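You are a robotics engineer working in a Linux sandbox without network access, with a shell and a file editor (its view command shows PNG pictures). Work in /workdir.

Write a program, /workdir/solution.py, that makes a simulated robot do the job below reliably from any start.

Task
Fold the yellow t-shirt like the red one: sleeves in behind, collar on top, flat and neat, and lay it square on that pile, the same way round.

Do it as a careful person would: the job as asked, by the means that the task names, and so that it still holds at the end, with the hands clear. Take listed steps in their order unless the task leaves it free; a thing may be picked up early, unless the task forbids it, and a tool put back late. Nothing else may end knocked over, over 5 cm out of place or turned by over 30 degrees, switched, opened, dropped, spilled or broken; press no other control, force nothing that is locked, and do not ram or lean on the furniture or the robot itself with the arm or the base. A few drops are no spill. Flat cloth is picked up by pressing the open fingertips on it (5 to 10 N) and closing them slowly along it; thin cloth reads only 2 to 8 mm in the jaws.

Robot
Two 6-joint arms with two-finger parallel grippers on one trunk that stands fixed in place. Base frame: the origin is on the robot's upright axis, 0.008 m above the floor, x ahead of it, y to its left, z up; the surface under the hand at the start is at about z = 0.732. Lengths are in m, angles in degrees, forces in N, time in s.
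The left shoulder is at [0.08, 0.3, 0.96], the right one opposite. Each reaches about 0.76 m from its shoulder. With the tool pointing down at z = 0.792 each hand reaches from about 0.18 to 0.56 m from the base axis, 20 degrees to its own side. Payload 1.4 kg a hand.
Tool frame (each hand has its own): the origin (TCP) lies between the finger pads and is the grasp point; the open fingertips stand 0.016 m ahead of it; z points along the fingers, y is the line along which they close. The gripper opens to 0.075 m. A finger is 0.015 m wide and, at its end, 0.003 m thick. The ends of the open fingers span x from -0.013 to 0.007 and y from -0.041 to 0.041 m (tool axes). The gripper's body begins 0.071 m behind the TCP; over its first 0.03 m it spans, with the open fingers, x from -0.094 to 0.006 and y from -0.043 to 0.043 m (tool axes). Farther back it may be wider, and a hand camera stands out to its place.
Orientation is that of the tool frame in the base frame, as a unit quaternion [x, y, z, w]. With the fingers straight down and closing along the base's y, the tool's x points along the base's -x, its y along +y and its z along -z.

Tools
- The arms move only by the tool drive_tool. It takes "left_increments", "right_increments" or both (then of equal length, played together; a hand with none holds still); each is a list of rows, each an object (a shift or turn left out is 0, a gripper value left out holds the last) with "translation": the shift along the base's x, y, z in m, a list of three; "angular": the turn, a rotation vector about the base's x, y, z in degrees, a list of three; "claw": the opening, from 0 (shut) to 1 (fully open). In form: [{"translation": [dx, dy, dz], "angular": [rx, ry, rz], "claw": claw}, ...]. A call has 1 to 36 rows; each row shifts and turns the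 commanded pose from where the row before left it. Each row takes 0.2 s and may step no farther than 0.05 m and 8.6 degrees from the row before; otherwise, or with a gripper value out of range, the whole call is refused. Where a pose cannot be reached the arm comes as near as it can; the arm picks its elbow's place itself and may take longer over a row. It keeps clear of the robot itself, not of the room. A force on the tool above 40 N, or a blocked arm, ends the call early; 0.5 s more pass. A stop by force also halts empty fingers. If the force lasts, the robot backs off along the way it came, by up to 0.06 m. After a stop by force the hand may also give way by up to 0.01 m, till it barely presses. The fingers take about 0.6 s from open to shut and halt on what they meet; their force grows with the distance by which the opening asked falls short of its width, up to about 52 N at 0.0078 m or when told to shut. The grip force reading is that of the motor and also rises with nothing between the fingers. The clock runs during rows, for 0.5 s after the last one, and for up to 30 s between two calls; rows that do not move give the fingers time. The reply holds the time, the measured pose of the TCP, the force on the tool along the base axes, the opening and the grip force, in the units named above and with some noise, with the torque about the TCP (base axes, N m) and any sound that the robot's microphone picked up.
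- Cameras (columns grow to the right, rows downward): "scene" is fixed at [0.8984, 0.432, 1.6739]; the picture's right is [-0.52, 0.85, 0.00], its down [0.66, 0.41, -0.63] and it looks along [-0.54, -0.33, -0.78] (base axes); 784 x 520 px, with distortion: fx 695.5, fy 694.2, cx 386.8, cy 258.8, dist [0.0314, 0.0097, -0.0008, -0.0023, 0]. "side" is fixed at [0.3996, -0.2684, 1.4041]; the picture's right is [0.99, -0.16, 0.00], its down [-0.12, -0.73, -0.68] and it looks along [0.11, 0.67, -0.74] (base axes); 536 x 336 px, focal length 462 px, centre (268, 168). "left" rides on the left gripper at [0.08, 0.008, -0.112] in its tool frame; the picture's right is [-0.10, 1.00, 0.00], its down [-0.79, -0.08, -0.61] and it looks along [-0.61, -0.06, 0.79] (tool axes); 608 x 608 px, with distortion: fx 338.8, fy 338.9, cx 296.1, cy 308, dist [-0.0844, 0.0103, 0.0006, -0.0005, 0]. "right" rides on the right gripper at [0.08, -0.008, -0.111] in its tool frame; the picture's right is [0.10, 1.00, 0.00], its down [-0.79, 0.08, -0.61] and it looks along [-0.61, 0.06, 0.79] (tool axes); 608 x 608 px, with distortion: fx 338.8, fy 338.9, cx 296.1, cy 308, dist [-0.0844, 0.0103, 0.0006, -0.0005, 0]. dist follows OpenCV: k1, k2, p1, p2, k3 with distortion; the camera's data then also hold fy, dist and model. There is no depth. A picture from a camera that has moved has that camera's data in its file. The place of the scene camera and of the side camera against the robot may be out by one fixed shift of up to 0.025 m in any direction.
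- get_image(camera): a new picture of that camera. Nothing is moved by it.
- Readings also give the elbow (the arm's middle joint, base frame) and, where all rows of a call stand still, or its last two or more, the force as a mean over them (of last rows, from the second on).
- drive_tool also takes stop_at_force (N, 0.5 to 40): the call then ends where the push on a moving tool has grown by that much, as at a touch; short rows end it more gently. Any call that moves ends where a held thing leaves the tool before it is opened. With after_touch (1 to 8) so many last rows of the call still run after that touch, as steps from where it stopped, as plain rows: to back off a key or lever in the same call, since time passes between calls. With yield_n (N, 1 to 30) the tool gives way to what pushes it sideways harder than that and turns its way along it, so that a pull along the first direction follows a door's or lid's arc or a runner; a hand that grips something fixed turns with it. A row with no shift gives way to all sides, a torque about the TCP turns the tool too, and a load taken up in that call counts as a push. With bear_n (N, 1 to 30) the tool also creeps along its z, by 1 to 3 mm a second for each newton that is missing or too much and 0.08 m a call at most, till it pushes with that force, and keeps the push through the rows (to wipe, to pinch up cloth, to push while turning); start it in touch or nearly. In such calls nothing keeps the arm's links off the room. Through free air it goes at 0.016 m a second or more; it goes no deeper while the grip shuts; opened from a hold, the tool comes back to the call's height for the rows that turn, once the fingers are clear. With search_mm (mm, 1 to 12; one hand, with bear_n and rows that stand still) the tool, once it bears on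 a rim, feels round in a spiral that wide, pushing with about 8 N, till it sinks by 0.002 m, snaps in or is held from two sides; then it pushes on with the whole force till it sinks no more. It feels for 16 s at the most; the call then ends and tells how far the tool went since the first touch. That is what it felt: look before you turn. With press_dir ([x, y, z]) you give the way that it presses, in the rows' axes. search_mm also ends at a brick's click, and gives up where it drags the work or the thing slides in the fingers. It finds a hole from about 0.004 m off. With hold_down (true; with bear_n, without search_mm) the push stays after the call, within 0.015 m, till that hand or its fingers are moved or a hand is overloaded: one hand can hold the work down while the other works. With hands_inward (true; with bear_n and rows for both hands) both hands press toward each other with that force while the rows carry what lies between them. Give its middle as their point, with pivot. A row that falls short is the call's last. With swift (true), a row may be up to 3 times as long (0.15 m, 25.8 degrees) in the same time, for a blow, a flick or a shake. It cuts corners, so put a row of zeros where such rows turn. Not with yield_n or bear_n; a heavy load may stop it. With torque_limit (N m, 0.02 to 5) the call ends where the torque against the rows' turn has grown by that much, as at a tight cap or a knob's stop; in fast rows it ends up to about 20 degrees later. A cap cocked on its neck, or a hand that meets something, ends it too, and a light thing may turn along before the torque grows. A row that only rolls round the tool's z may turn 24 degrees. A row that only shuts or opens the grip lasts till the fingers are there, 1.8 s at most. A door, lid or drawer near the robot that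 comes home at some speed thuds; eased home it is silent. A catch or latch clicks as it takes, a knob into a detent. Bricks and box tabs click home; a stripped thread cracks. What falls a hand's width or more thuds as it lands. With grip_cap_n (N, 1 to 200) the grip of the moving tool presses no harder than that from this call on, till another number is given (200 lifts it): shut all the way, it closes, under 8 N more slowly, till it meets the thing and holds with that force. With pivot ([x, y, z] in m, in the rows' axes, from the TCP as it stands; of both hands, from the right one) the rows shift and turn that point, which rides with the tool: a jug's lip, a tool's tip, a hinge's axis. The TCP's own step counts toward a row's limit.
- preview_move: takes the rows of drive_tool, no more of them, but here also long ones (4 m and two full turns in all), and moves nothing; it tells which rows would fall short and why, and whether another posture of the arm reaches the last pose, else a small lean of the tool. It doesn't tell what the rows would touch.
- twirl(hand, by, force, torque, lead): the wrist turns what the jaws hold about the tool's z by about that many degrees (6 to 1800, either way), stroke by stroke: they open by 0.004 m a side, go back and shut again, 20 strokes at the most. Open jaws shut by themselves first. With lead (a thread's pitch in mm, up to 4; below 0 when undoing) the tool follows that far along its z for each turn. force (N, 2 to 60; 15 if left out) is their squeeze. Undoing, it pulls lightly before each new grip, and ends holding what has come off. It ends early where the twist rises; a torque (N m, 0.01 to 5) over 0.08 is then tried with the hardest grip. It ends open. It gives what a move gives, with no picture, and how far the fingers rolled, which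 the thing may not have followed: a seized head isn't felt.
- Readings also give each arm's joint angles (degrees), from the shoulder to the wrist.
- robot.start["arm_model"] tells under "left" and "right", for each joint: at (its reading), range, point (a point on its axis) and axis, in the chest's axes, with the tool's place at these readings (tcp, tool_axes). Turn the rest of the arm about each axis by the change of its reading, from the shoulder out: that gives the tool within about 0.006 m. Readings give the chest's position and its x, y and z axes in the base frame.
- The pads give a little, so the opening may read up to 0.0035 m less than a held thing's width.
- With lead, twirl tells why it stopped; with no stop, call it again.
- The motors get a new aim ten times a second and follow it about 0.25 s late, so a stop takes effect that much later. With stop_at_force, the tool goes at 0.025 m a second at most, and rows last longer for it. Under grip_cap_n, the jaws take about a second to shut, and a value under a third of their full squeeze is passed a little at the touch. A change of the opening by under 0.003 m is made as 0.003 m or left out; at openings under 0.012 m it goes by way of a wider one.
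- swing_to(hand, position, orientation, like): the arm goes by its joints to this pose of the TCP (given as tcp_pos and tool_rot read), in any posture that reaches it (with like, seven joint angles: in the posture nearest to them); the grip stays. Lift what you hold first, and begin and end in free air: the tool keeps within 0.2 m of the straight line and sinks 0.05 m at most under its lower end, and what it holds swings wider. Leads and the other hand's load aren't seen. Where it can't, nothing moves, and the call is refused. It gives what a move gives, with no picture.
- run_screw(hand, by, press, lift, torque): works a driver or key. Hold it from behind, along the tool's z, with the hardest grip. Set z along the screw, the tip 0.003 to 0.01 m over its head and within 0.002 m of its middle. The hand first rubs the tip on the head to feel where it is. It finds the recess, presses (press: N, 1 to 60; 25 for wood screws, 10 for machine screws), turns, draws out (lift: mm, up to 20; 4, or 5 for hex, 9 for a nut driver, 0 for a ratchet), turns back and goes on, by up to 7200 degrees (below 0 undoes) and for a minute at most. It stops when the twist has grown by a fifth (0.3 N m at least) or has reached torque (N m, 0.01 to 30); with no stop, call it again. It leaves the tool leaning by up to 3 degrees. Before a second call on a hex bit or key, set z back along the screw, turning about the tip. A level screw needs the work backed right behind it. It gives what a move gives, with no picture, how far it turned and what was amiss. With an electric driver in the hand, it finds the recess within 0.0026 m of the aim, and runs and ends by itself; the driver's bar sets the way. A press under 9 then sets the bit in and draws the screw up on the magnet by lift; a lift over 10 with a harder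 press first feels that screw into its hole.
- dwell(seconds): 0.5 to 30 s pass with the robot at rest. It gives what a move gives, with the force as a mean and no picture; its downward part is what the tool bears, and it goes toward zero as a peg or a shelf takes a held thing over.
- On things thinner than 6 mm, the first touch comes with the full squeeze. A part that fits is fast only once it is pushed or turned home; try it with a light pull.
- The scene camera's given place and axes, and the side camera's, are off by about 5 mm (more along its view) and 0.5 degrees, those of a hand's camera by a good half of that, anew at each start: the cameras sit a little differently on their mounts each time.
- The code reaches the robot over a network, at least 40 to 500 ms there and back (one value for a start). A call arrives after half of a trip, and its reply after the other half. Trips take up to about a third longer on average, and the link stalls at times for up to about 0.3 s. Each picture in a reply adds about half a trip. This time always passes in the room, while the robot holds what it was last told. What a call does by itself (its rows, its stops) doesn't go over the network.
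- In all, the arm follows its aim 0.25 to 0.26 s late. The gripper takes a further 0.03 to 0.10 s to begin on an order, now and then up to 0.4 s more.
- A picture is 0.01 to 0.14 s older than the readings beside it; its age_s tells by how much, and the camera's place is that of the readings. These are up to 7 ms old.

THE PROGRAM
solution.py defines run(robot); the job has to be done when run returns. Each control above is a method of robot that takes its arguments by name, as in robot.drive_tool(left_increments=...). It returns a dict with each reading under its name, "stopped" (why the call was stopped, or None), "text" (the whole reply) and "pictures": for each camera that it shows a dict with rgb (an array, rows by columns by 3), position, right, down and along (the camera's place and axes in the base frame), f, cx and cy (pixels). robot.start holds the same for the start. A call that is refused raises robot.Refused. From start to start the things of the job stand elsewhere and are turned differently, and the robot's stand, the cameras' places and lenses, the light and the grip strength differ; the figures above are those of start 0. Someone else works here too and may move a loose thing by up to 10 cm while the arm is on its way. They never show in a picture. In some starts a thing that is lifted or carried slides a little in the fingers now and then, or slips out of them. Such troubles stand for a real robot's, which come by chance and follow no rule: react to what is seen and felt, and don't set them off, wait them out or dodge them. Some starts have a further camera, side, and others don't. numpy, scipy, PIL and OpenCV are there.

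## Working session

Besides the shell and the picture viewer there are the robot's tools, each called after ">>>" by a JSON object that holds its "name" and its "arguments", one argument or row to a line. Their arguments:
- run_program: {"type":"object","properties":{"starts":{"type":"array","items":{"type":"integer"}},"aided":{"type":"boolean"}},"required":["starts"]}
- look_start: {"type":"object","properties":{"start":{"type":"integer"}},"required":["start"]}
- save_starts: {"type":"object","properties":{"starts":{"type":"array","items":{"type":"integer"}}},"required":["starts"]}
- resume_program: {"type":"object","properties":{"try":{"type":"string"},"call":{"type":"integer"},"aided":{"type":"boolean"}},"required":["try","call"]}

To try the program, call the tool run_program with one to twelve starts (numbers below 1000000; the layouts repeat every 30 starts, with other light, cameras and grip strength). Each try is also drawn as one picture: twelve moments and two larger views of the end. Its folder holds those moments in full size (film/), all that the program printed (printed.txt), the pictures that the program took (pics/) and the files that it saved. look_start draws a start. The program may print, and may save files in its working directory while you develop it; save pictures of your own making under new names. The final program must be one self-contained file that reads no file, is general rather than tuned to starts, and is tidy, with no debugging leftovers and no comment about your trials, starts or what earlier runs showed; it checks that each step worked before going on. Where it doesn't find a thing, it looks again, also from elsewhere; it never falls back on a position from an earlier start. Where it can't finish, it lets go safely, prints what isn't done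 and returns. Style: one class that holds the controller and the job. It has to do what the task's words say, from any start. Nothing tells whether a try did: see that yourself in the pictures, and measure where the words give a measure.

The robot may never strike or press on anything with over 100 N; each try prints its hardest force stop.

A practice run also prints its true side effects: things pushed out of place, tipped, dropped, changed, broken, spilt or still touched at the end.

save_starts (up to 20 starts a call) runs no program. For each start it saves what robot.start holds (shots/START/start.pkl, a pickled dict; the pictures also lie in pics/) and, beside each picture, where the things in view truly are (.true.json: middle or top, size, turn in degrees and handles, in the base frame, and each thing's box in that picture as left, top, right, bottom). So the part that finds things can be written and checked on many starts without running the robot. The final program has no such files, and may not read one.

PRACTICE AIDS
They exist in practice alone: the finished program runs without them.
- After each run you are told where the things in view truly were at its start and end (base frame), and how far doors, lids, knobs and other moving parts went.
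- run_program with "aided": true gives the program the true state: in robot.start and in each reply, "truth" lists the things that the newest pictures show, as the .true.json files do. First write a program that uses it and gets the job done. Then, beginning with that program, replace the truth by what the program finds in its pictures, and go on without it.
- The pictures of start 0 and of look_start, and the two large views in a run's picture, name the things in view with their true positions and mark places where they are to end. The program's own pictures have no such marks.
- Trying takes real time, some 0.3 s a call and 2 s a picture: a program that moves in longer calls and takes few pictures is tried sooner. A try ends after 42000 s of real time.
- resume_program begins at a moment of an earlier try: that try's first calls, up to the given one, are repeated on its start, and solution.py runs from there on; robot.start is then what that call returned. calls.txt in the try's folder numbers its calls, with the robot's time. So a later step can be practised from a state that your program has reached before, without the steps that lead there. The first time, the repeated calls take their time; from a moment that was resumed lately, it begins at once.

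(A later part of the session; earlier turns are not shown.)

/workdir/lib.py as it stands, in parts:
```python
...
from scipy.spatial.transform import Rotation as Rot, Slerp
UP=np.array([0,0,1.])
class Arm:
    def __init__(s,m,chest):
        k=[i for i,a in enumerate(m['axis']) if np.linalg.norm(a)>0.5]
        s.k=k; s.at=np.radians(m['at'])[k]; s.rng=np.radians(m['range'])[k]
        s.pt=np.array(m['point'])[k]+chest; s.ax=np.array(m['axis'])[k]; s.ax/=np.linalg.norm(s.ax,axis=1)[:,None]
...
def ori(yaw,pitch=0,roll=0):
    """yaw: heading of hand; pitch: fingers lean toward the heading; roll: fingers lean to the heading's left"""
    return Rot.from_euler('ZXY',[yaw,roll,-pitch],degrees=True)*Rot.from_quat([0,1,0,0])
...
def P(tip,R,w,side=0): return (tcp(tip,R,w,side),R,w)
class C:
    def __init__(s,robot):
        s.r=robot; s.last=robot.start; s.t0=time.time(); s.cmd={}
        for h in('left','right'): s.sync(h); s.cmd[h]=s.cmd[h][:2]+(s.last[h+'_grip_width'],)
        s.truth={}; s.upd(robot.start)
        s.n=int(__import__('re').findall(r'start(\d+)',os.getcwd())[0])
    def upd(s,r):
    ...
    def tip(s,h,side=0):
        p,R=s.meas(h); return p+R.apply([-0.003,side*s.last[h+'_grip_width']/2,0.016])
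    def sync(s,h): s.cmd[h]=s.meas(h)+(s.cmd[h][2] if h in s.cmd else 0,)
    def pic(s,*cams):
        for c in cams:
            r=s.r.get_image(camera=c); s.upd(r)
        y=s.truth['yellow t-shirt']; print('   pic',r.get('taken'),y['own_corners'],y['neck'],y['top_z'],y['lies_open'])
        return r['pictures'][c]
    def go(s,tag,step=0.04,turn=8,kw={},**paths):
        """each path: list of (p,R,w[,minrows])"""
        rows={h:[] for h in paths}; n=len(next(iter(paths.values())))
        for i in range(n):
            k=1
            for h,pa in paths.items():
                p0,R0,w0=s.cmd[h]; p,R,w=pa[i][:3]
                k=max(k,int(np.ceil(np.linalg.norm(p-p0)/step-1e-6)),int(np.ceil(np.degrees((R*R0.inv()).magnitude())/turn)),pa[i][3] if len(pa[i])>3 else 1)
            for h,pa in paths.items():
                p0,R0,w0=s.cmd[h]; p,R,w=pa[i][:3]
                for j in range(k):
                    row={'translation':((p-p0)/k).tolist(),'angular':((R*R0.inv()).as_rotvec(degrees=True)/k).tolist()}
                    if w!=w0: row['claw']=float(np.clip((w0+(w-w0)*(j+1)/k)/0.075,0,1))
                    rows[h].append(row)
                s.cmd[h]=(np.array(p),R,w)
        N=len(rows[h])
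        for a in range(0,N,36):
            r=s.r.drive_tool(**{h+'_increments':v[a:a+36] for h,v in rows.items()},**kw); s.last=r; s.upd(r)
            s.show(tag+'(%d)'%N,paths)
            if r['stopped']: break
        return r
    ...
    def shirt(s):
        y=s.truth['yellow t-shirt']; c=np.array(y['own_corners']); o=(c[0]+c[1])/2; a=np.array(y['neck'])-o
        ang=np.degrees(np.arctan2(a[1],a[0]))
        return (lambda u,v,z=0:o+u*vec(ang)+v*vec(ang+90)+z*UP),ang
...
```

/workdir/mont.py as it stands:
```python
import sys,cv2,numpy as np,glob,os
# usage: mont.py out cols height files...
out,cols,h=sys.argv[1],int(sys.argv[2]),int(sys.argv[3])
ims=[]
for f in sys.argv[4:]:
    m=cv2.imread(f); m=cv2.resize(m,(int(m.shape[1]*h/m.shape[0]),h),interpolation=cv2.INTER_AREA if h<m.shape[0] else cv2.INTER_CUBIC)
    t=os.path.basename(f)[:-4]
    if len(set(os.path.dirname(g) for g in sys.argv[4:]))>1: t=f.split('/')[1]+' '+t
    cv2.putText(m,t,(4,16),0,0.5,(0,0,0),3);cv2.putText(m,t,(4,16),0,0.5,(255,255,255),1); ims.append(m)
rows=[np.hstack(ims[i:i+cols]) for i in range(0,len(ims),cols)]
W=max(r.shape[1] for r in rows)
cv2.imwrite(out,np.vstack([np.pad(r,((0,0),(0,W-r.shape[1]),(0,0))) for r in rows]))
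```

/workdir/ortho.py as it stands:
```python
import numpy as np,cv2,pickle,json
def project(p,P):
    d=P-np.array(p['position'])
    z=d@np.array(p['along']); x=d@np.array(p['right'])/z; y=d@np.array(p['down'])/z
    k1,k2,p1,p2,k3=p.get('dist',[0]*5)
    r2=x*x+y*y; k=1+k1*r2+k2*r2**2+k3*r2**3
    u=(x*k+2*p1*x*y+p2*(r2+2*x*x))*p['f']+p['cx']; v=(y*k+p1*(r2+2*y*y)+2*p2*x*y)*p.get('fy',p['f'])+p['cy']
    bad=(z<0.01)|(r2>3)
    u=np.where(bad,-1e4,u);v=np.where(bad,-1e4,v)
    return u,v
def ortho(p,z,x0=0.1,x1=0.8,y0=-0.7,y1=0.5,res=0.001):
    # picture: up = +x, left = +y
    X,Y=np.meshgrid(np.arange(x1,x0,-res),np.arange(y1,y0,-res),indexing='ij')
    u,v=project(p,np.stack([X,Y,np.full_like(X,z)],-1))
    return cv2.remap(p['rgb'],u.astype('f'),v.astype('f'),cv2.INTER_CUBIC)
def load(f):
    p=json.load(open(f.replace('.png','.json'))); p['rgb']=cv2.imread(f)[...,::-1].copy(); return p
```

```bash
cd /workdir && cat > fin.py <<'E'
import sys,glob,re
from ortho import *
# usage: fin.py runprefix cam [x0 x1 y0 y1 res cols]: ortho view of last picture of that camera
pre,cam=sys.argv[1:3]; a=[float(x) for x in sys.argv[3:]] or [0.2,0.72,-0.2,0.4,0.0014,4]
ims=[]
for d in sorted(glob.glob(f'runs/{pre}_*'),key=lambda d:int(re.findall(r'start(\d+)',d)[0])):
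    f=sorted(glob.glob(f'{d}/pics/*_{cam}.png'))[-1]
    m=ortho(load(f),0.742,*a[:5])[...,::-1].copy()
    cv2.putText(m,d[5:],(4,16),0,0.5,(255,255,255),1); ims.append(m)
c=int(a[5])
while len(ims)%c: ims.append(ims[0]*0)
cv2.imwrite('pics/m.png',np.vstack([np.hstack(ims[i:i+c]) for i in range(0,len(ims),c)]))
E
python3 fin.py 006 right; cp pics/m.png pics/m1.png; python3 mont.py pics/m.png 4 330 $(for s in 164 194 224; do R=runs/006_start$s; ls $R/pics/*_right.png | sed -n '3p;5p'; ls $R/pics/*_left.png | sed -n 5p;  ls $R/pics/*scene.png | tail -1; done)
```

```text
(no output)
```

View /workdir/pics/m1.png

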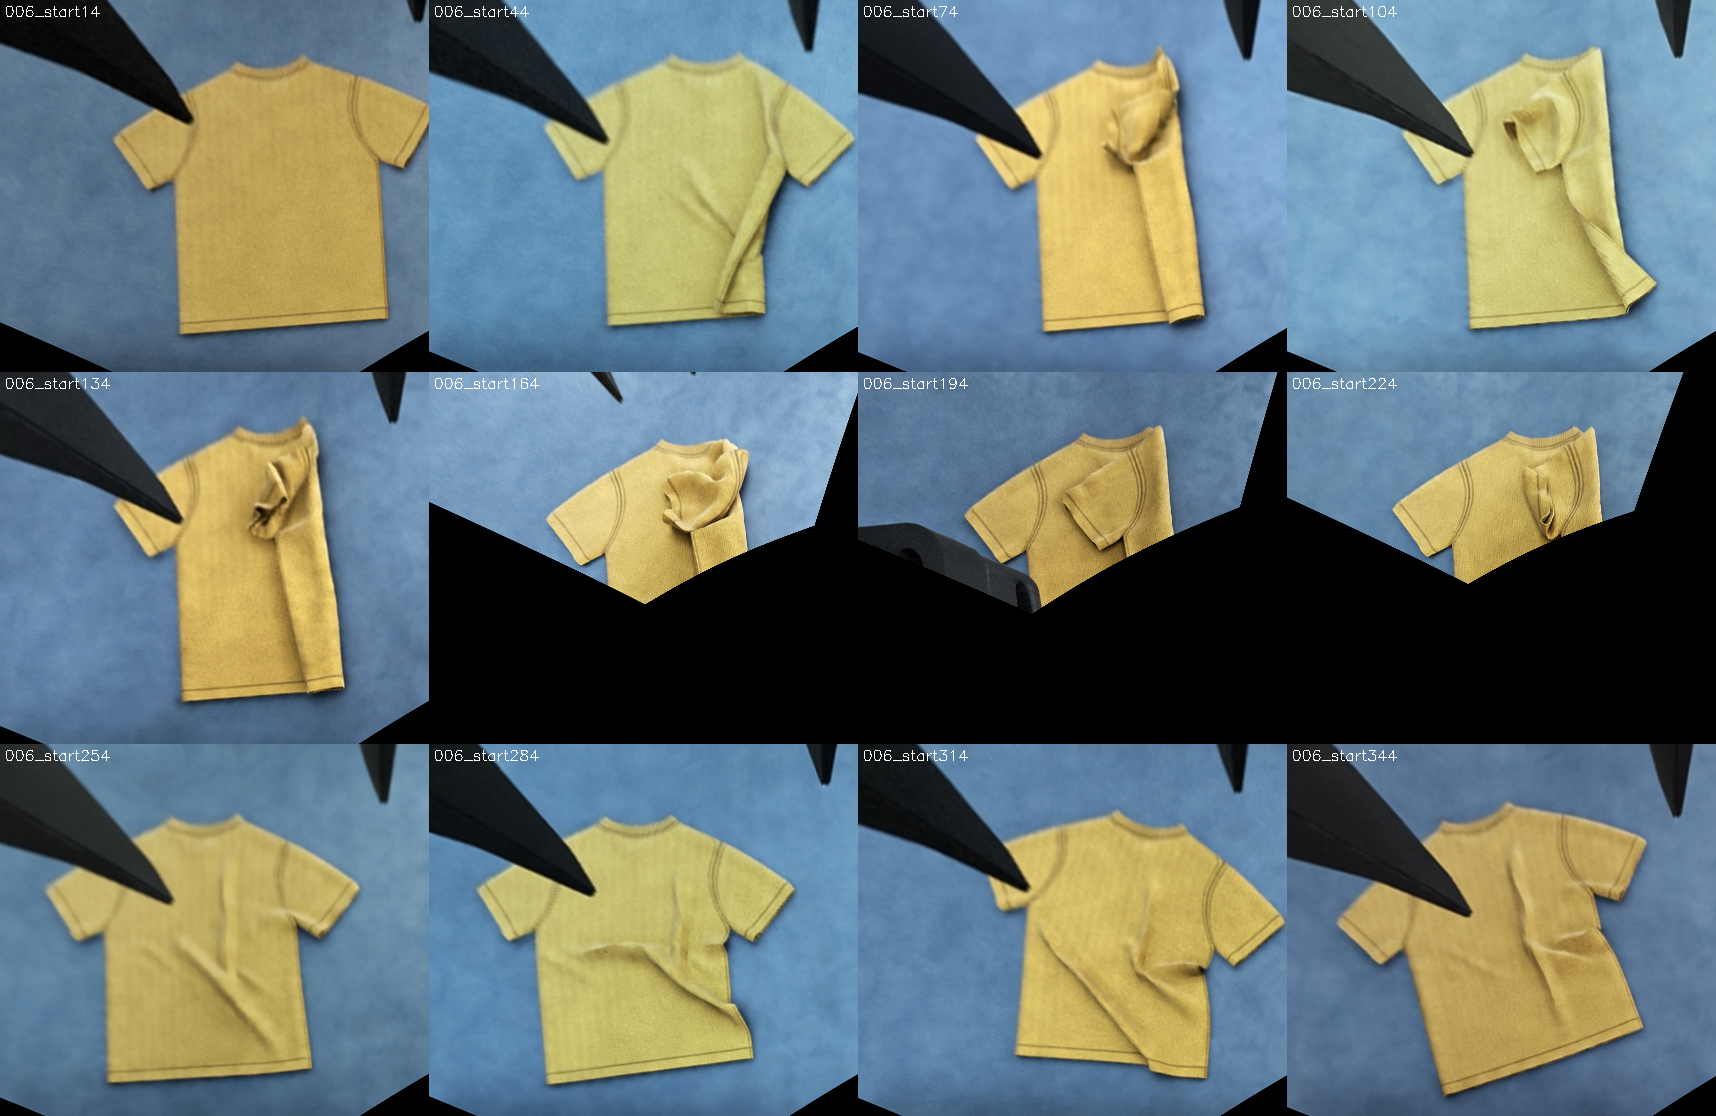

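View /workdir/pics/m.png

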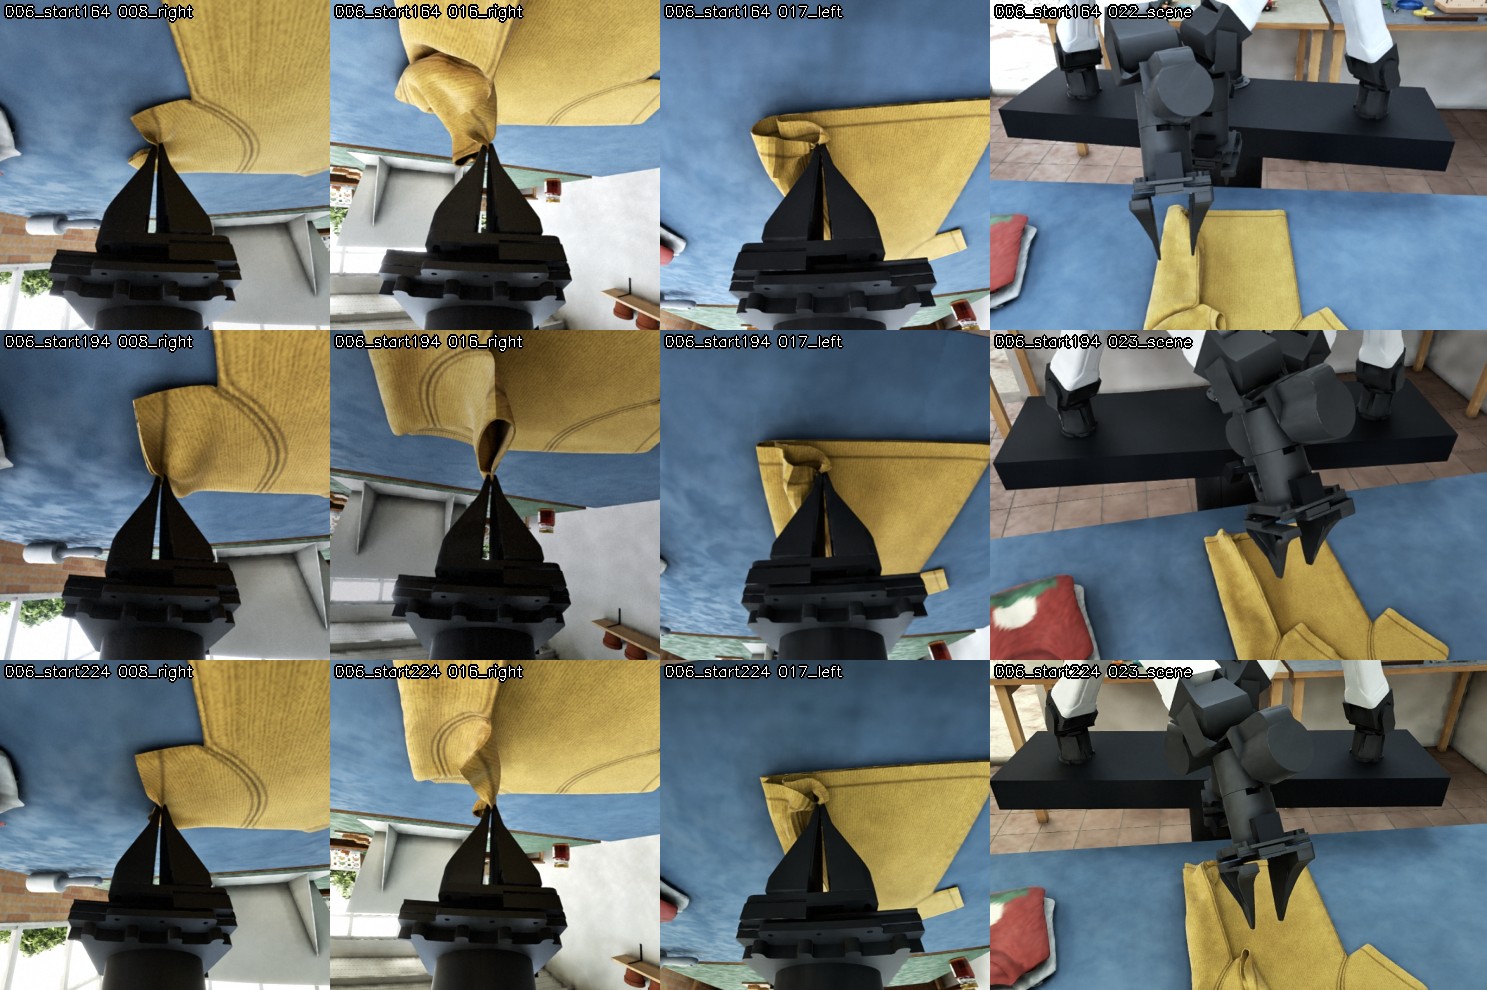

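```bash
cd /workdir && python3 - <<'E'
s=open('lib.py').read()
s=s.replace("UP=np.array([0,0,1.])","UP=np.array([0,0,1.])\nimport builtins,pickle\ndef print(*a):\n    with open('log.txt','a') as f: builtins.print(*a,file=f)\n")
s=s.replace("            if r['stopped']: break","            if r['stopped'] or any('out of reach' in k for k in r):\n                for h in paths: s.sync(h)\n                break")
open('lib.py','w').write(s)
E
cat > exp.py <<'E'
def run(robot):
    c=C(robot); S,ang=c.shirt(); D=[]; rng=np.random.default_rng(c.n)
    zt=c.truth['folded white t-shirt']['centre'][2]-0.0105
    def rec(h,kind):
        p=c.pic(h); D.append(dict(h=h,kind=kind,pic=p,r={k:v for k,v in c.last.items() if k.startswith(h)},cmd=(c.cmd[h][0],c.cmd[h][1].as_quat())))
    park=lambda sg:[(np.array([0.25,sg*0.45,1.0]),ori(sg*20,10),0.075)]
    c.go('park',left=park(1),right=park(-1))
    sc=[c.pic('scene')]
    for h,sg in(('left',1),('right',-1)):
        for x,y,z,yaw,pitch,roll in [(0.27,0.25,1.08,-25,18,0),(0.25,0.05,1.05,0,20,0),(0.3,0.3,1.0,-60,5,0),(0.42,0.25,1.0,-80,15,10),(0.35,0.1,0.95,-30,0,0),(0.3,0.05,0.95,20,10,-10),(0.3,0.2,0.95,0,10,-25),(0.45,0.1,0.9,-30,25,0),(0.3,0.0,0.9,-50,20,15),(0.3,0.35,0.95,0,0,0),(0.27,0.25,1.08,-25,18,0)]:
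            c.go('v',**{h:[(np.array([x,sg*y,z]),ori(sg*yaw,pitch,sg*roll),0.075)]}); rec(h,'view')
        for u,v,yaw,pitch in [(0.08,0.22,0,0),(0.08,0.22,0,30),(0.08,0.22,-60,10),(0.15,0.25,0,15)]:
            p=S(u,sg*v); p[2]=zt; R=ori(sg*yaw,pitch)
            c.go('v',**{h:[P(p+0.08*UP,R,0.0)]}); rec(h,'hover')
            c.go('v',**{h:[P(p-0.012*UP,R,0.0)+(6,)]}); rec(h,'touch')
            c.go('v',**{h:[P(p-0.022*UP,R,0.0)+(2,)]}); rec(h,'touch2')
            c.go('v',**{h:[P(p+0.08*UP,R,0.0)]}); rec(h,'hover')
        for u,v,yaw,pitch in [(0.3,0.2,10,25),(0.3,0.05,-25,40),(0.2,0.1,-25,20)]:
            c.go('v',**{h:[P(S(u,sg*v,0.07),ori(sg*yaw,pitch),0.075)]}); rec(h,'hover')
        c.go('park',**{h:park(sg)})
    pickle.dump(dict(D=D,sc=sc,start=robot.start,truth=c.truth,zt=zt),open('data.pkl','wb'))
E
cat lib.py exp.py > solution.py
```

```text
(no output)
```

>>> {"name": "run_program", "arguments": {
  "starts": [1,9,10,14,44],
  "aided": true
}}

```text
start 1: the program ran to its end; ended at 110 s after 124 calls; force stops 2, the hardest at 47 N; side effects: none; picture: runs/007_start1/film.png
truly, at the start (base frame, m): yellow t-shirt middle [0.441, 0.044, 0.736], its own corners (two of the hem, then the upper outer ends) [[0.246, -0.119, 0.735], [0.228, 0.182, 0.736], [0.529, 0.279, 0.737], [0.556, -0.18, 0.737]], the middle of its top edge [0.621, 0.054, 0.735], 100% lying open; folded red t-shirt middle [0.324, -0.447, 0.764], turned -92.0 degrees; folded white t-shirt middle [0.329, -0.442, 0.743], turned -94.0 degrees
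truly, at the end (base frame, m): yellow t-shirt middle [0.441, 0.044, 0.736], its own corners (two of the hem, then the upper outer ends) [[0.246, -0.119, 0.735], [0.228, 0.182, 0.736], [0.529, 0.279, 0.737], [0.556, -0.18, 0.737]], the middle of its top edge [0.621, 0.054, 0.735], 100% lying open; folded red t-shirt middle [0.324, -0.447, 0.764], turned -92.0 degrees; folded white t-shirt middle [0.329, -0.442, 0.743], turned -94.0 degrees

start 9: the program ran to its end; ended at 120 s after 124 calls; force stops 3, the hardest at 51 N; side effects: none; picture: runs/007_start9/film.png
truly, at the start (base frame, m): yellow t-shirt middle [0.411, 0.087, 0.749], its own corners (two of the hem, then the upper outer ends) [[0.181, -0.022, 0.749], [0.239, 0.274, 0.749], [0.554, 0.293, 0.75], [0.466, -0.159, 0.75]], the middle of its top edge [0.588, 0.052, 0.749], 100% lying open; folded red t-shirt middle [0.404, -0.373, 0.777], turned -91.0 degrees; folded white t-shirt middle [0.41, -0.368, 0.757], turned -94.0 degrees
truly, at the end (base frame, m): yellow t-shirt middle [0.411, 0.087, 0.749], its own corners (two of the hem, then the upper outer ends) [[0.181, -0.022, 0.749], [0.239, 0.274, 0.749], [0.554, 0.293, 0.75], [0.466, -0.159, 0.75]], the middle of its top edge [0.588, 0.052, 0.749], 100% lying open; folded red t-shirt middle [0.404, -0.373, 0.777], turned -91.0 degrees; folded white t-shirt middle [0.41, -0.368, 0.757], turned -94.0 degrees

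start 10: the program ran to its end; ended at 108 s after 124 calls; force stops 2, the hardest at 46 N; side effects: none; picture: runs/007_start10/film.png
truly, at the start (base frame, m): yellow t-shirt middle [0.483, -0.016, 0.734], its own corners (two of the hem, then the upper outer ends) [[0.273, -0.16, 0.734], [0.284, 0.141, 0.735], [0.592, 0.211, 0.735], [0.577, -0.249, 0.735]], the middle of its top edge [0.663, -0.022, 0.734], 100% lying open; folded red t-shirt middle [0.503, -0.448, 0.763], turned -56.0 degrees; folded white t-shirt middle [0.503, -0.446, 0.742], turned -59.0 degrees
truly, at the end (base frame, m): yellow t-shirt middle [0.483, -0.016, 0.734], its own corners (two of the hem, then the upper outer ends) [[0.273, -0.16, 0.734], [0.284, 0.141, 0.735], [0.592, 0.211, 0.735], [0.577, -0.249, 0.735]], the middle of its top edge [0.663, -0.022, 0.734], 100% lying open; folded red t-shirt middle [0.503, -0.448, 0.763], turned -56.0 degrees; folded white t-shirt middle [0.503, -0.446, 0.742], turned -59.0 degrees

start 14: the program ran to its end; ended at 125 s after 124 calls; force stops 2, the hardest at 60 N; side effects: none; picture: runs/007_start14/film.png
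truly, at the start (base frame, m): yellow t-shirt middle [0.476, 0.041, 0.737], its own corners (two of the hem, then the upper outer ends) [[0.286, -0.129, 0.736], [0.257, 0.171, 0.737], [0.554, 0.28, 0.738], [0.599, -0.178, 0.738]], the middle of its top edge [0.655, 0.058, 0.736], 100% lying open; folded red t-shirt middle [0.457, -0.337, 0.765], turned -71.0 degrees; folded white t-shirt middle [0.46, -0.327, 0.745], turned -73.0 degrees
truly, at the end (base frame, m): yellow t-shirt middle [0.476, 0.041, 0.737], its own corners (two of the hem, then the upper outer ends) [[0.286, -0.129, 0.736], [0.257, 0.171, 0.737], [0.554, 0.28, 0.738], [0.599, -0.178, 0.738]], the middle of its top edge [0.655, 0.058, 0.736], 100% lying open; folded red t-shirt middle [0.457, -0.337, 0.765], turned -71.0 degrees; folded white t-shirt middle [0.46, -0.327, 0.745], turned -73.0 degrees

start 44: the program ran to its end; ended at 144 s after 124 calls; force stops 2, the hardest at 63 N; side effects: none; picture: runs/007_start44/film.png
truly, at the start (base frame, m): yellow t-shirt middle [0.476, 0.041, 0.749], its own corners (two of the hem, then the upper outer ends) [[0.286, -0.129, 0.749], [0.257, 0.171, 0.75], [0.554, 0.28, 0.75], [0.599, -0.178, 0.75]], the middle of its top edge [0.655, 0.058, 0.749], 100% lying open; folded red t-shirt middle [0.457, -0.337, 0.778], turned -71.0 degrees; folded white t-shirt middle [0.46, -0.327, 0.757], turned -73.0 degrees
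truly, at the end (base frame, m): yellow t-shirt middle [0.476, 0.041, 0.749], its own corners (two of the hem, then the upper outer ends) [[0.286, -0.129, 0.749], [0.257, 0.171, 0.75], [0.554, 0.28, 0.75], [0.599, -0.178, 0.75]], the middle of its top edge [0.655, 0.058, 0.749], 100% lying open; folded red t-shirt middle [0.457, -0.337, 0.778], turned -71.0 degrees; folded white t-shirt middle [0.46, -0.327, 0.757], turned -73.0 degrees
```

```bash
cd /workdir; grep -A1 "stopped'\|out of reach" runs/007_start{9,14}/log.txt | cut -c1-230 | sed 's/runs.007_//' ; python3 - <<'E'
import pickle,numpy as np,cv2
from ortho import *
from scipy.spatial.transform import Rotation as Rot
for s in (1,9,10,14,44):
    d=pickle.load(open(f'runs/007_start{s}/data.pkl','rb'))
    o=[]
    for e in d['D']:
        if e['kind'].startswith('touch'):
            h=e['h'];r=e['r'];tip=np.array(r[h+'_tcp_pos'])+Rot.from_quat(r[h+'_tool_rot']).apply([-0.003,0,0.016])
            o.append('%.1f(%.0f)'%((tip[2]-d['zt'])*1000,r[h+'_force'][2]))
    print(s,' '.join(o[:8]),'|',' '.join(o[8:]))
d=pickle.load(open(f'runs/007_start10/data.pkl','rb'))
ims=[]
for p in [d['sc'][0]]+[d['D'][i]['pic'] for i in (0,2,3,11,32)]:
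    g=np.log(ortho(p,d['zt'],0.15,0.85,-0.65,0.55,0.002).astype('f').mean(2)+5)
    b=cv2.GaussianBlur(g,(0,0),1.2)-cv2.GaussianBlur(g,(0,0),8)
    ims.append(np.clip(128+b*2500,0,255))
cv2.imwrite('pics/m.png',np.vstack([np.hstack(ims[:3]),np.hstack(ims[3:])]))
E
```

```text
start9/log.txt:v(6) t=36.5 real=39 {'stopped': 'stopped in row 6 (left hand): the force on the tool passed its limit at 51 N (the readings are from after the stop); the commanded pose is now the measured one', 'stops so f
start9/log.txt-    l tip [0.3325 0.3272 0.7548] err [ 1.7  0.6 20.2] [ 0.2 -0.1  0.2] F [0.4, 0.2, -0.2] w 0.0 0.1 q [ -7  10   0 156 -16  87  -6]
--
start9/log.txt:v(2) t=37.9 real=40 {'stopped': 'stopped in row 2 (left hand): the force on the tool passed its limit at 48 N (the readings are from after the stop); the commanded pose is now the measured one', 'stops so f
start9/log.txt-    l tip [0.3323 0.3273 0.7546] err [ 1.4  0.7 29.9] [ 0.3 -0.6  0.2] F [-0.6, -0.7, 1.9] w 0.0 0.1 q [ -7  10   0 157 -17  87  -6]
--
start9/log.txt:v(6) t=51.2 real=55 {'stopped': 'stopped in row 6 (left hand): the force on the tool passed its limit at 40 N (the readings are from after the stop); the commanded pose is now the measured one', 'stops so f
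start9/log.txt-    l tip [0.4096 0.341  0.7507] err [ 4.2 -1.4 16.1] [-0.3 -0.6 -0.4] F [-0.1, 0.4, 2.5] w 0.0 0.1 q [ -7  29   0 121  14  88  -7]
--
start9/log.txt:v(6) t=89.1 real=92 {'right hand out of reach, approached as far as the arm can': "row 6 (row 6: the arm would meet the robot's body; short by 0.004 m and 0.0 degrees)", 'stops so far': '3, the hardest at 5
start9/log.txt-    r tip [ 0.2472 -0.1059  0.7471] err [ 0.8 -0.6 12.6] [ 0.  -0.6  0.1] F [-0.3, -1.3, 9.2] w 0.0 40.2 q [ 41  26   0 128  26  90  41]
--
start9/log.txt:v(2) t=90.2 real=94 {'right hand out of reach, approached as far as the arm can': "row 1 (row 1: the arm would meet the robot's body; short by 0.011 m and 0.0 degrees)", 'stops so far': '3, the hardest at 5
start9/log.txt-    r tip [ 0.2472 -0.1059  0.747 ] err [ 0.8 -0.6 22.5] [ 0.  -0.6  0.1] F [-0.1, -1.4, 9.8] w 0.0 39.9 q [ 41  26   0 128  26  90  41]
--
start9/log.txt:v(6) t=94.4 real=99 {'right hand out of reach, approached as far as the arm can': "row 2 (row 2: the arm would meet the robot's body; short by 0.012 m and 0.0 degrees)", 'stops so far': '3, the hardest at 5
start9/log.txt-    r tip [ 0.2439 -0.1032  0.8017] err [-2.1  2.  67.3] [ 0.4  0.9 -0.1] F [-0.6, -0.3, 1.3] w 0.0 40.0 q [ 56   2   0 145  16 114  53]
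--
start9/log.txt:v(2) t=95.5 real=100 {'right hand out of reach, approached as far as the arm can': "row 1 (row 1: the arm would meet the robot's body; short by 0.038 m and 1.0 degrees)", 'stops so far': '3, the hardest at 
start9/log.txt-    r tip [ 0.2436 -0.1035  0.8013] err [-2.4  1.7 76.9] [ 0.4  0.9 -0.1] F [0.6, -0.2, 0.3] w 0.0 40.1 q [ 56   2   0 145  16 114  53]
--
start14/log.txt:v(6) t=37.5 real=41 {'stopped': 'stopped in row 6 (left hand): the force on the tool passed its limit at 60 N (the readings are from after the stop); the commanded pose is now the measured one', 'stops so 
start14/log.txt-    l tip [0.332  0.2469 0.7406] err [ 1.9 -0.7 17.9] [-0.6 -0.6 -0.1] F [-0.2, 1.3, 1.1] w 0.0 0.1 q [ 14  15   0 156 -21  96  12]
--
start14/log.txt:v(2) t=38.9 real=43 {'stopped': 'stopped in row 2 (left hand): the force on the tool passed its limit at 49 N (the readings are from after the stop); the commanded pose is now the measured one', 'stops so 
start14/log.txt-    l tip [0.3321 0.2472 0.7403] err [ 1.9 -0.4 27.6] [-0.2 -0.9 -0.1] F [-0.5, 0.0, 1.2] w 0.0 0.1 q [ 14  15   0 157 -22  97  12]
1 -0.9(12) -1.9(19) 70.1(1) 70.1(1) 1.2(22) -1.5(32) 3.5(19) 2.3(28) | 0.2(11) -0.2(19) 1.6(27) 1.8(7) 0.6(17) 0.2(26) 1.1(3) 0.5(16)
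9 -0.8(11) -1.4(19) 8.3(-0) 8.1(2) 1.9(18) 1.2(27) 4.2(2) 2.1(19) | 0.6(9) 0.5(10) 55.2(1) 54.8(0) 1.9(20) 0.8(30) 2.9(20) 1.3(30)
10 -0.1(11) -0.4(14) 1.2(26) 1.8(4) -0.1(15) -0.6(23) 0.4(14) -0.0(17) | -0.2(10) -0.5(13) 2.5(25) 3.3(4) 0.7(15) 0.4(25) 0.9(14) 0.3(18)
14 -1.5(9) -2.1(16) 6.1(1) 5.8(1) 0.5(16) -0.0(26) 1.2(14) 0.6(20) | -0.5(10) -0.7(14) -0.6(20) -1.5(34) -0.5(12) -0.7(16) -0.5(11) -0.8(12)
44 -1.4(10) -1.8(16) 6.7(-0) 6.0(5) 1.2(16) 0.7(23) 2.0(12) 1.5(17) | 0.1(10) -0.2(14) -0.0(21) -1.9(33) -0.1(13) -0.3(16) -0.1(10) -0.3(12)[ WARN:0@0.399] global loadsave.cpp:1063 imwrite_ Unsupported depth image for selected encoder is fallbacked to CV_8U.
```

View /workdir/pics/m.png

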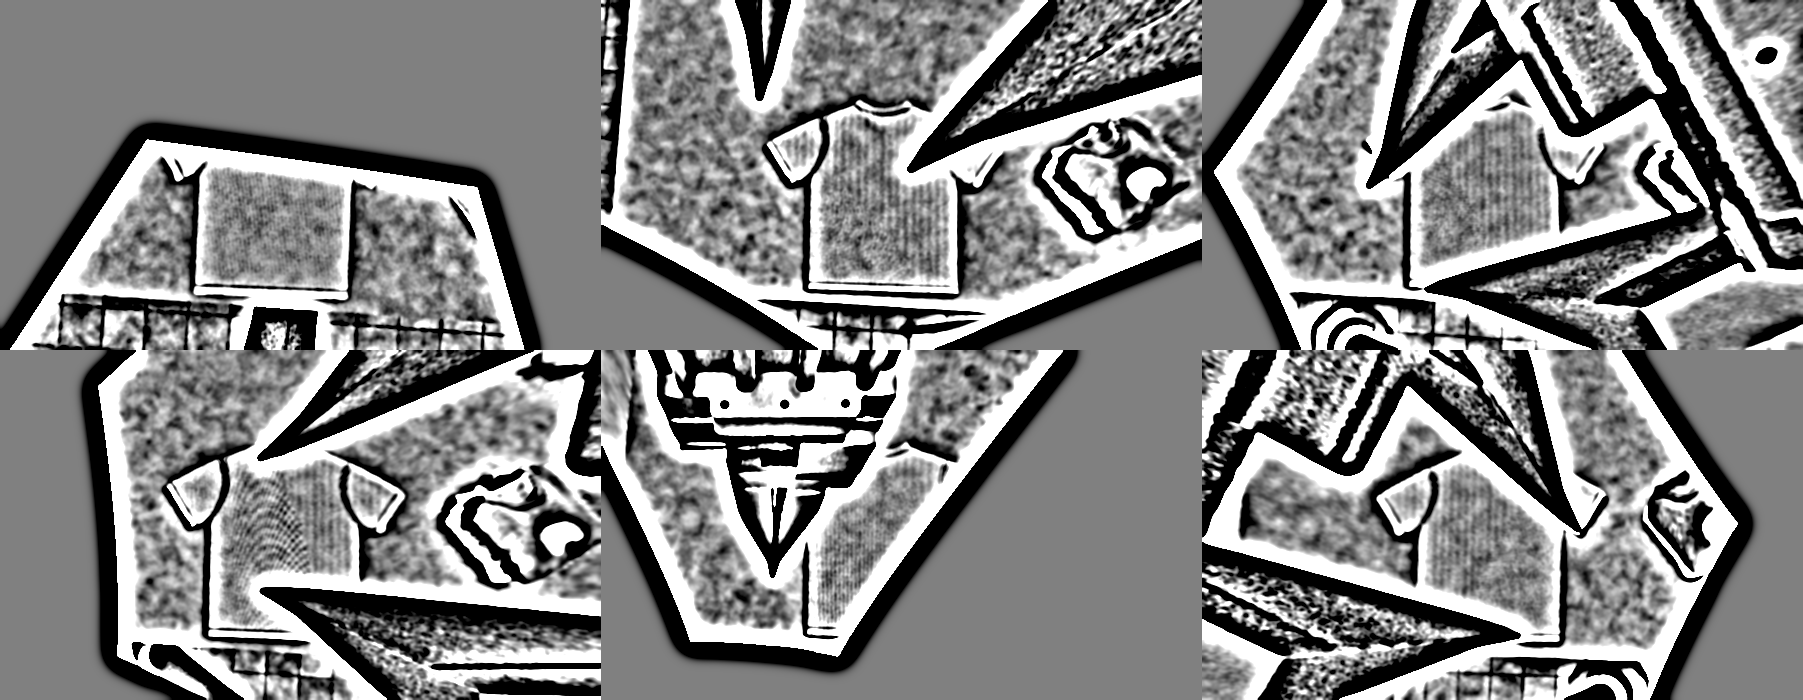

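```bash
cd /workdir && cat > cal.py <<'E'
import pickle,numpy as np,cv2,sys,time
from ortho import project
from kin import Arm
from scipy.spatial.transform import Rotation as Rot
from scipy.optimize import least_squares
RES=0.002;X1,Y1=0.9,0.7
GX,GY=np.meshgrid(np.arange(X1,0.1,-RES),np.arange(Y1,-0.8,-RES),indexing='ij')
def texture(p,z):
    rgb=cv2.GaussianBlur(p['rgb'],(0,0),0.8).astype('f')
    r,g,b=rgb[...,0],rgb[...,1],rgb[...,2]
    m=((b>1.25*r)&(b>70)&(b>0.95*g)).astype(np.uint8)
    m=cv2.erode(m,np.ones((7,7)))
    u,v=project(p,np.stack([GX,GY,np.full_like(GX,z)],-1));u=u.astype('f');v=v.astype('f')
    h=p['position'][2]-z; d=np.hypot(GX-p['position'][0],GY-p['position'][1])
    m=cv2.remap(m,u,v,cv2.INTER_NEAREST)*(d<2.0*h)
    m=cv2.erode(m,np.ones((5,5))).astype('f')
    G=cv2.remap(np.log(rgb.sum(2)+10),u,v,cv2.INTER_LINEAR)
    bl=lambda s:cv2.GaussianBlur(G*m,(0,0),s)/(cv2.GaussianBlur(m,(0,0),s)+1e-6)
    return np.clip(bl(1.0)-bl(4),-0.03,0.03)*m,m
def match(A,B,S,N=18,step=16,thr=0.55):
    (a,ma),(b,mb)=A,B; out=[]
    ca=cv2.blur(ma,(2*N+1,)*2);cb=cv2.blur(mb,(2*N+1,)*2)
    bp=cv2.copyMakeBorder(b,S,S,S,S,0)
    for i in range(N,a.shape[0]-N,step):
        for j in range(N,a.shape[1]-N,step):
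            if ca[i,j]<0.8 or cb[i,j]<0.6: continue
            r=cv2.matchTemplate(bp[i-N:i+N+1+2*S,j-N:j+N+1+2*S],a[i-N:i+N+1,j-N:j+N+1],cv2.TM_CCORR_NORMED)
            k,l=np.unravel_index(r.argmax(),r.shape)
            if r[k,l]<thr or not(0<k<2*S and 0<l<2*S):continue
            dk=(r[k+1,l]-r[k-1,l])/(2*(2*r[k,l]-r[k+1,l]-r[k-1,l])+1e-9);dl=(r[k,l+1]-r[k,l-1])/(2*(2*r[k,l]-r[k,l+1]-r[k,l-1])+1e-9)
            out.append((i,j,i+k-S+dk,j+l-S+dl))
    out=np.array(out).reshape(-1,4)
    if len(out)<7:return out[:0]
    H,inl=cv2.findHomography(out[:,:2],out[:,2:],cv2.RANSAC,1.0)
    return out[inl[:,0]>0] if H is not None and inl.sum()>=7 else out[:0]
def axes(p): return np.array([p['right'],p['down'],p['along']]).T
def rays(p,ij,z):
    d=np.c_[X1-ij[:,0]*RES,Y1-ij[:,1]*RES,np.full(len(ij),z)]-p['position']
    return d@axes(p)
def moved(p,t,R): return dict(p,position=t,right=R[:,0],down=R[:,1],along=R[:,2])
if __name__=='__main__':
  for s in sys.argv[1:]:
    d=pickle.load(open(f'runs/007_start{s}/data.pkl','rb')); z=d['zt']
    D=[e for e in d['D'] if e['kind']!='touch2']
    pics=[e['pic'] for e in D]+[d['sc'][0]]
    t0=np.array([p['position'] for p in pics]);R0=np.array([Rot.from_matrix(axes(p)).as_matrix() for p in pics]); n=len(pics)
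    piv=np.array([e['r'][e['h']+'_tcp_pos'] for e in D]+[t0[-1]])
    x=np.zeros((n,6))
    def poses(x):
        x=x.reshape(n,6);Q=Rot.from_rotvec(x[:,3:]).as_matrix()
        return piv+x[:,:3]+np.einsum('nij,nj->ni',Q,t0-piv),Q@R0
    for it,S in enumerate((28,12,4)):
        t,R=poses(x);cur=[moved(p,t[i],R[i]) for i,p in enumerate(pics)];T=[texture(p,z) for p in cur]
        I=[];J=[];A=[];B=[]
        for i in range(n):
            for j in range(i):
                if i<n-1 and D[i]['kind']!='view' and D[j]['kind']!='view':continue
                m=match(T[i],T[j],S,step=24 if (i==n-1 or D[i]['kind']=='view') and D[j]['kind']=='view' else 12)
                if len(m)>14:m=m[np.linspace(0,len(m)-1,14).astype(int)]
                I+=[i]*len(m);J+=[j]*len(m);A.append(rays(cur[i],m[:,:2],z));B.append(rays(cur[j],m[:,2:],z))
        I=np.array(I);J=np.array(J);A=np.vstack(A);B=np.vstack(B)
        def hit(t,R,I,A):
            w=np.einsum('nij,nj->ni',R[I],A);return (t[I]+w*((z-t[I,2])/w[:,2])[:,None])[:,:2]
        def f(x):
            t,R=poses(x);return np.r_[(hit(t,R,I,A)-hit(t,R,J,B)).ravel()/0.001,(x.reshape(n,6)/[.01,.01,.01,.1,.1,.1]).ravel()]
        x=x.ravel()
        for _ in range(4):
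            r=f(x);Jm=np.array([(f(x+1e-5*e)-r)/1e-5 for e in np.eye(len(x))]).T;w=1/np.sqrt(1+r**2);w[-6*n:]=1
            x=x-np.linalg.solve(Jm.T@(Jm*w[:,None]),Jm.T@(w*r))
        cnt=np.bincount(np.r_[I,J],minlength=n)
        print(s,it,len(I),'rms',np.sqrt(np.mean(f(x)[:2*len(I)]**2)).round(2),(cnt>0).sum(),n,flush=True)
    pickle.dump((x.reshape(n,6),cnt,poses(x)),open(f'free{s}.pkl','wb'))
E
time (OMP_NUM_THREADS=1 python3 cal.py 10 14 1 & OMP_NUM_THREADS=1 python3 cal.py 44 9; wait)
python3 - <<'E'
import pickle,numpy as np
np.set_printoptions(suppress=True,linewidth=200)
s=14
d=pickle.load(open(f'/workdir/runs/007_start{s}/data.pkl','rb'));D=[e for e in d['D'] if e['kind']!='touch2']
x,c,_=pickle.load(open(f'/workdir/free{s}.pkl','rb'));x2,c2,_=pickle.load(open(f'/workdir/free44.pkl','rb'))
for i,(e,a,k,b) in enumerate(zip(D,x,c,x2)):
    if i<26 or i%3==0: print(e['h'][0],e['kind'],k,(a[:3]*1000).round(1),np.degrees(a[3:]).round(1),np.round(e['r'][e['h']+'_joint angles']).astype(int),(b[:3]*1000).round(1),np.degrees(b[3:]).round(1))
print(x[-1],x2[-1])
E
```

```text
44 0 4516 rms 0.82 44 53
10 0 7068 rms 0.64 47 53
44 1 5298 rms 0.7 44 53
10 1 6693 rms 0.58 46 53
44 2 5346 rms 0.7 44 53
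10 2 6794 rms 0.58 46 53
9 0 5258 rms 0.65 45 53
14 0 4700 rms 0.9 45 53
9 1 5849 rms 0.59 44 53
14 1 5229 rms 0.69 44 53
9 2 5866 rms 0.59 44 53
14 2 5221 rms 0.69 44 53
1 0 4505 rms 0.72 47 53
1 1 6223 rms 0.66 47 53
1 2 6122 rms 0.67 47 53
l view 407 [  4.7 -12.2 -21.3] [-1.   0.7 -0.2] [ 13 -15   0  94  83  86 -12] [  7.9 -15.6 -25.3] [-1.1  1.   0.5]
l view 452 [  5.7  -0.2 -22.9] [ 0.6  1.5 -0. ] [ 55   5   0  82  80 106  53] [ 10.6   0.9 -25.3] [0.4 1.7 0.7]
l view 291 [  1.1 -15.9 -19.8] [-1.3  0.5  0.1] [  6  -4   0 103  78  86 -54] [  4.5 -19.5 -22.1] [-1.2  0.7  0.8]
l view 342 [ -2.9 -13.2 -19.2] [-1.2  0.9  0. ] [  9   9   0  90  66  79 -70] [ -1.8 -15.6 -20.8] [-1.   1.   0.7]
l view 346 [  0.6  -3.2 -19.4] [-0.4  1.2  0.3] [34 27  0 77 75 90  4] [  4.   -2.5 -19.7] [-0.4  1.3  1. ]
l view 371 [  3.1   1.  -19.7] [ 0.2  1.4 -0.1] [ 42   9   0 102  56  94  62] [  6.8   2.8 -19.7] [-0.1  1.6  0.6]
l view 322 [  3.2 -11.2 -15. ] [-0.9  0.7 -0.2] [  6  -6   0 120  52  67  12] [  5.9 -11.5 -17.4] [-1.1  0.7  0.3]
l view 36 [ -1.1  -7.5 -15.4] [0.  1.4 0.2] [27 25  0 93 37 88 -2] [-3.5  0.2 -7.6] [-1.4  2.3  0.2]
l view 28 [  3.3   0.6 -24.9] [-0.4  1.3 -0. ] [ 58  19   0 102  40 107   3] [ 10.3   4.4 -18.2] [0.7 1.9 0. ]
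l view 265 [  4.1 -15.3 -18. ] [-1.4  0.1  0.2] [-10   3   0 108  68  90 -10] [  6.  -19.5 -18.8] [-1.7  0.2  0.9]
l view 382 [  5.2 -12.2 -21.6] [-0.9  0.8 -0.3] [ 13 -14   0  94  83  86 -12] [  8.3 -15.1 -25.2] [-1.   1.   0.6]
l hover 182 [  1.6  -9.8 -14.1] [-0.8  0.8  0.1] [ 10  18   0 118  43  90   9] [  3.5 -12.5 -12.6] [-1.1  0.8  0.8]
l touch 88 [  0.6  -9.  -11.3] [-0.9 -0.2 -0.1] [ 10  31   0 124  24  90   9] [  2.1 -11.6  -4.6] [-1.6  1.5  0.8]
l hover 182 [  1.3  -9.  -14.3] [-1.   0.6  0.1] [ 10  19   0 119  42  90   9] [  3.8 -10.5 -13.1] [-1.   0.7  1. ]
l hover 176 [  5.1  -8.  -12.7] [-0.7  0.7 -0.4] [ 13  -6   0 150   6  96  12] [  5.2 -10.8 -11.3] [-1.1  1.1  0. ]
l touch 0 [0. 0. 0.] [0. 0. 0.] [ 14  15   0 156 -21  96  12] [0. 0. 0.] [0. 0. 0.]
l hover 156 [  4.5  -8.4 -12.6] [-0.7  0.7 -0.4] [ 14  -4   0 151   5  96  12] [  5.  -10.5 -11.2] [-1.1  1.2 -0. ]
l hover 233 [ -1.4 -12.3 -14. ] [-1.2  0.4  0.4] [ 12  10   0 129  34  83 -47] [  3.2 -14.9 -12.6] [-1.1  1.   0.9]
l touch 81 [ -1.3 -11.5  -8.5] [-1.2  1.3 -0.3] [ 12  24   0 134  14  83 -47] [  2.9 -15.8  -7.3] [-0.3  0.7  0.9]
l hover 233 [ -1.1 -12.7 -13.9] [-1.   0.7  0.3] [ 12  11   0 129  34  83 -47] [  3.  -15.2 -12.4] [-0.9  1.1  0.9]
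l hover 182 [  1.4 -11.4 -13.5] [-1.1  0.6 -0.2] [  3  17   0 120  28  91   2] [  1.  -14.4 -11.4] [-1.2  1.1  0.3]
l touch 80 [  1.5 -11.1 -10.1] [-0.2  0.9  0.5] [  3  30   0 124  10  91   3] [  0.3 -14.9  -6.4] [-0.8  0.6  0.8]
l hover 182 [  1.7 -11.4 -14.1] [-1.   0.6 -0.1] [  3  18   0 120  27  91   3] [  1.5 -15.  -12.4] [-1.3  0.9  0.5]
l hover 159 [ -2.1  -6.6 -13. ] [-0.7  1.1 -0.1] [ 7 41  0 86 28 97 16] [ -6.9  -8.2 -11.9] [-0.9  1.5  0.5]
l hover 0 [0. 0. 0.] [0. 0. 0.] [21 41  0 93  6 88 -3] [0. 0. 0.] [0. 0. 0.]
l hover 0 [0. 0. 0.] [0. 0. 0.] [ 21  33   0 100  26  89  -3] [0. 0. 0.] [0. 0. 0.]
r view 449 [ -0.5   8.9 -15.5] [ 1.7 -0.6  0.9] [ 55   5   0  83  80 106  54] [ -1.5  10.2 -14.8] [ 1.7 -0.7  2.1]
r view 362 [ -2.5   9.3 -16.5] [ 1.9 -1.7  0.8] [34 27  0 78 75 90  4] [ -1.7   9.5 -11.1] [ 2.  -1.7  1.9]
r view 46 [-4.5  8.3 -6.3] [ 0.9 -2.   1.1] [27 24  0 94 36 89 -2] [-9.3  6.9 -3.1] [ 1.2 -1.9  2.4]
r view 465 [  2.7  13.4 -15.1] [ 0.8 -2.6  1. ] [ 13 -14   0  94  83  87 -12] [  3.2  15.7 -16.2] [ 1.  -2.7  2.1]
r hover 188 [  0.3   8.5 -11.5] [ 1.4 -0.9  0.6] [ 17  29   0 104  47  90  17] [-1.6 14.1 -3.6] [ 1.4 -2.2  2. ]
r hover 137 [ 1.   8.4 -4.3] [ 1.5 -1.9  1.6] [ 24   7   0 138   8 102  20] [-2.3 12.7 -1.3] [ 1.8 -1.7  2.7]
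r hover 224 [-2.4 14.9 -9.6] [ 1.3 -2.3  1.1] [ 21  21   0 115  36  84 -39] [-0.2 13.2 -4.1] [ 1.6 -2.5  2. ]
r hover 129 [ -2.8   9.3 -10.8] [ 1.7 -3.2  1. ] [ 13  29   0 104  33  93  12] [-5.4 15.2 -6.2] [ 1.8 -3.3  2.6]
r hover 0 [0. 0. 0.] [0. 0. 0.] [30 44  0 81 35 92  5] [0. 0. 0.] [0. 0. 0.]
[-0.01819369  0.00433647 -0.03068833 -0.00780385  0.0024265  -0.00711907] [-0.0486317  -0.0092684  -0.04061576 -0.00178553 -0.00684178  0.0019972 ]
real	1m7.913s
user	1m45.607s
sys	0m2.504s
```

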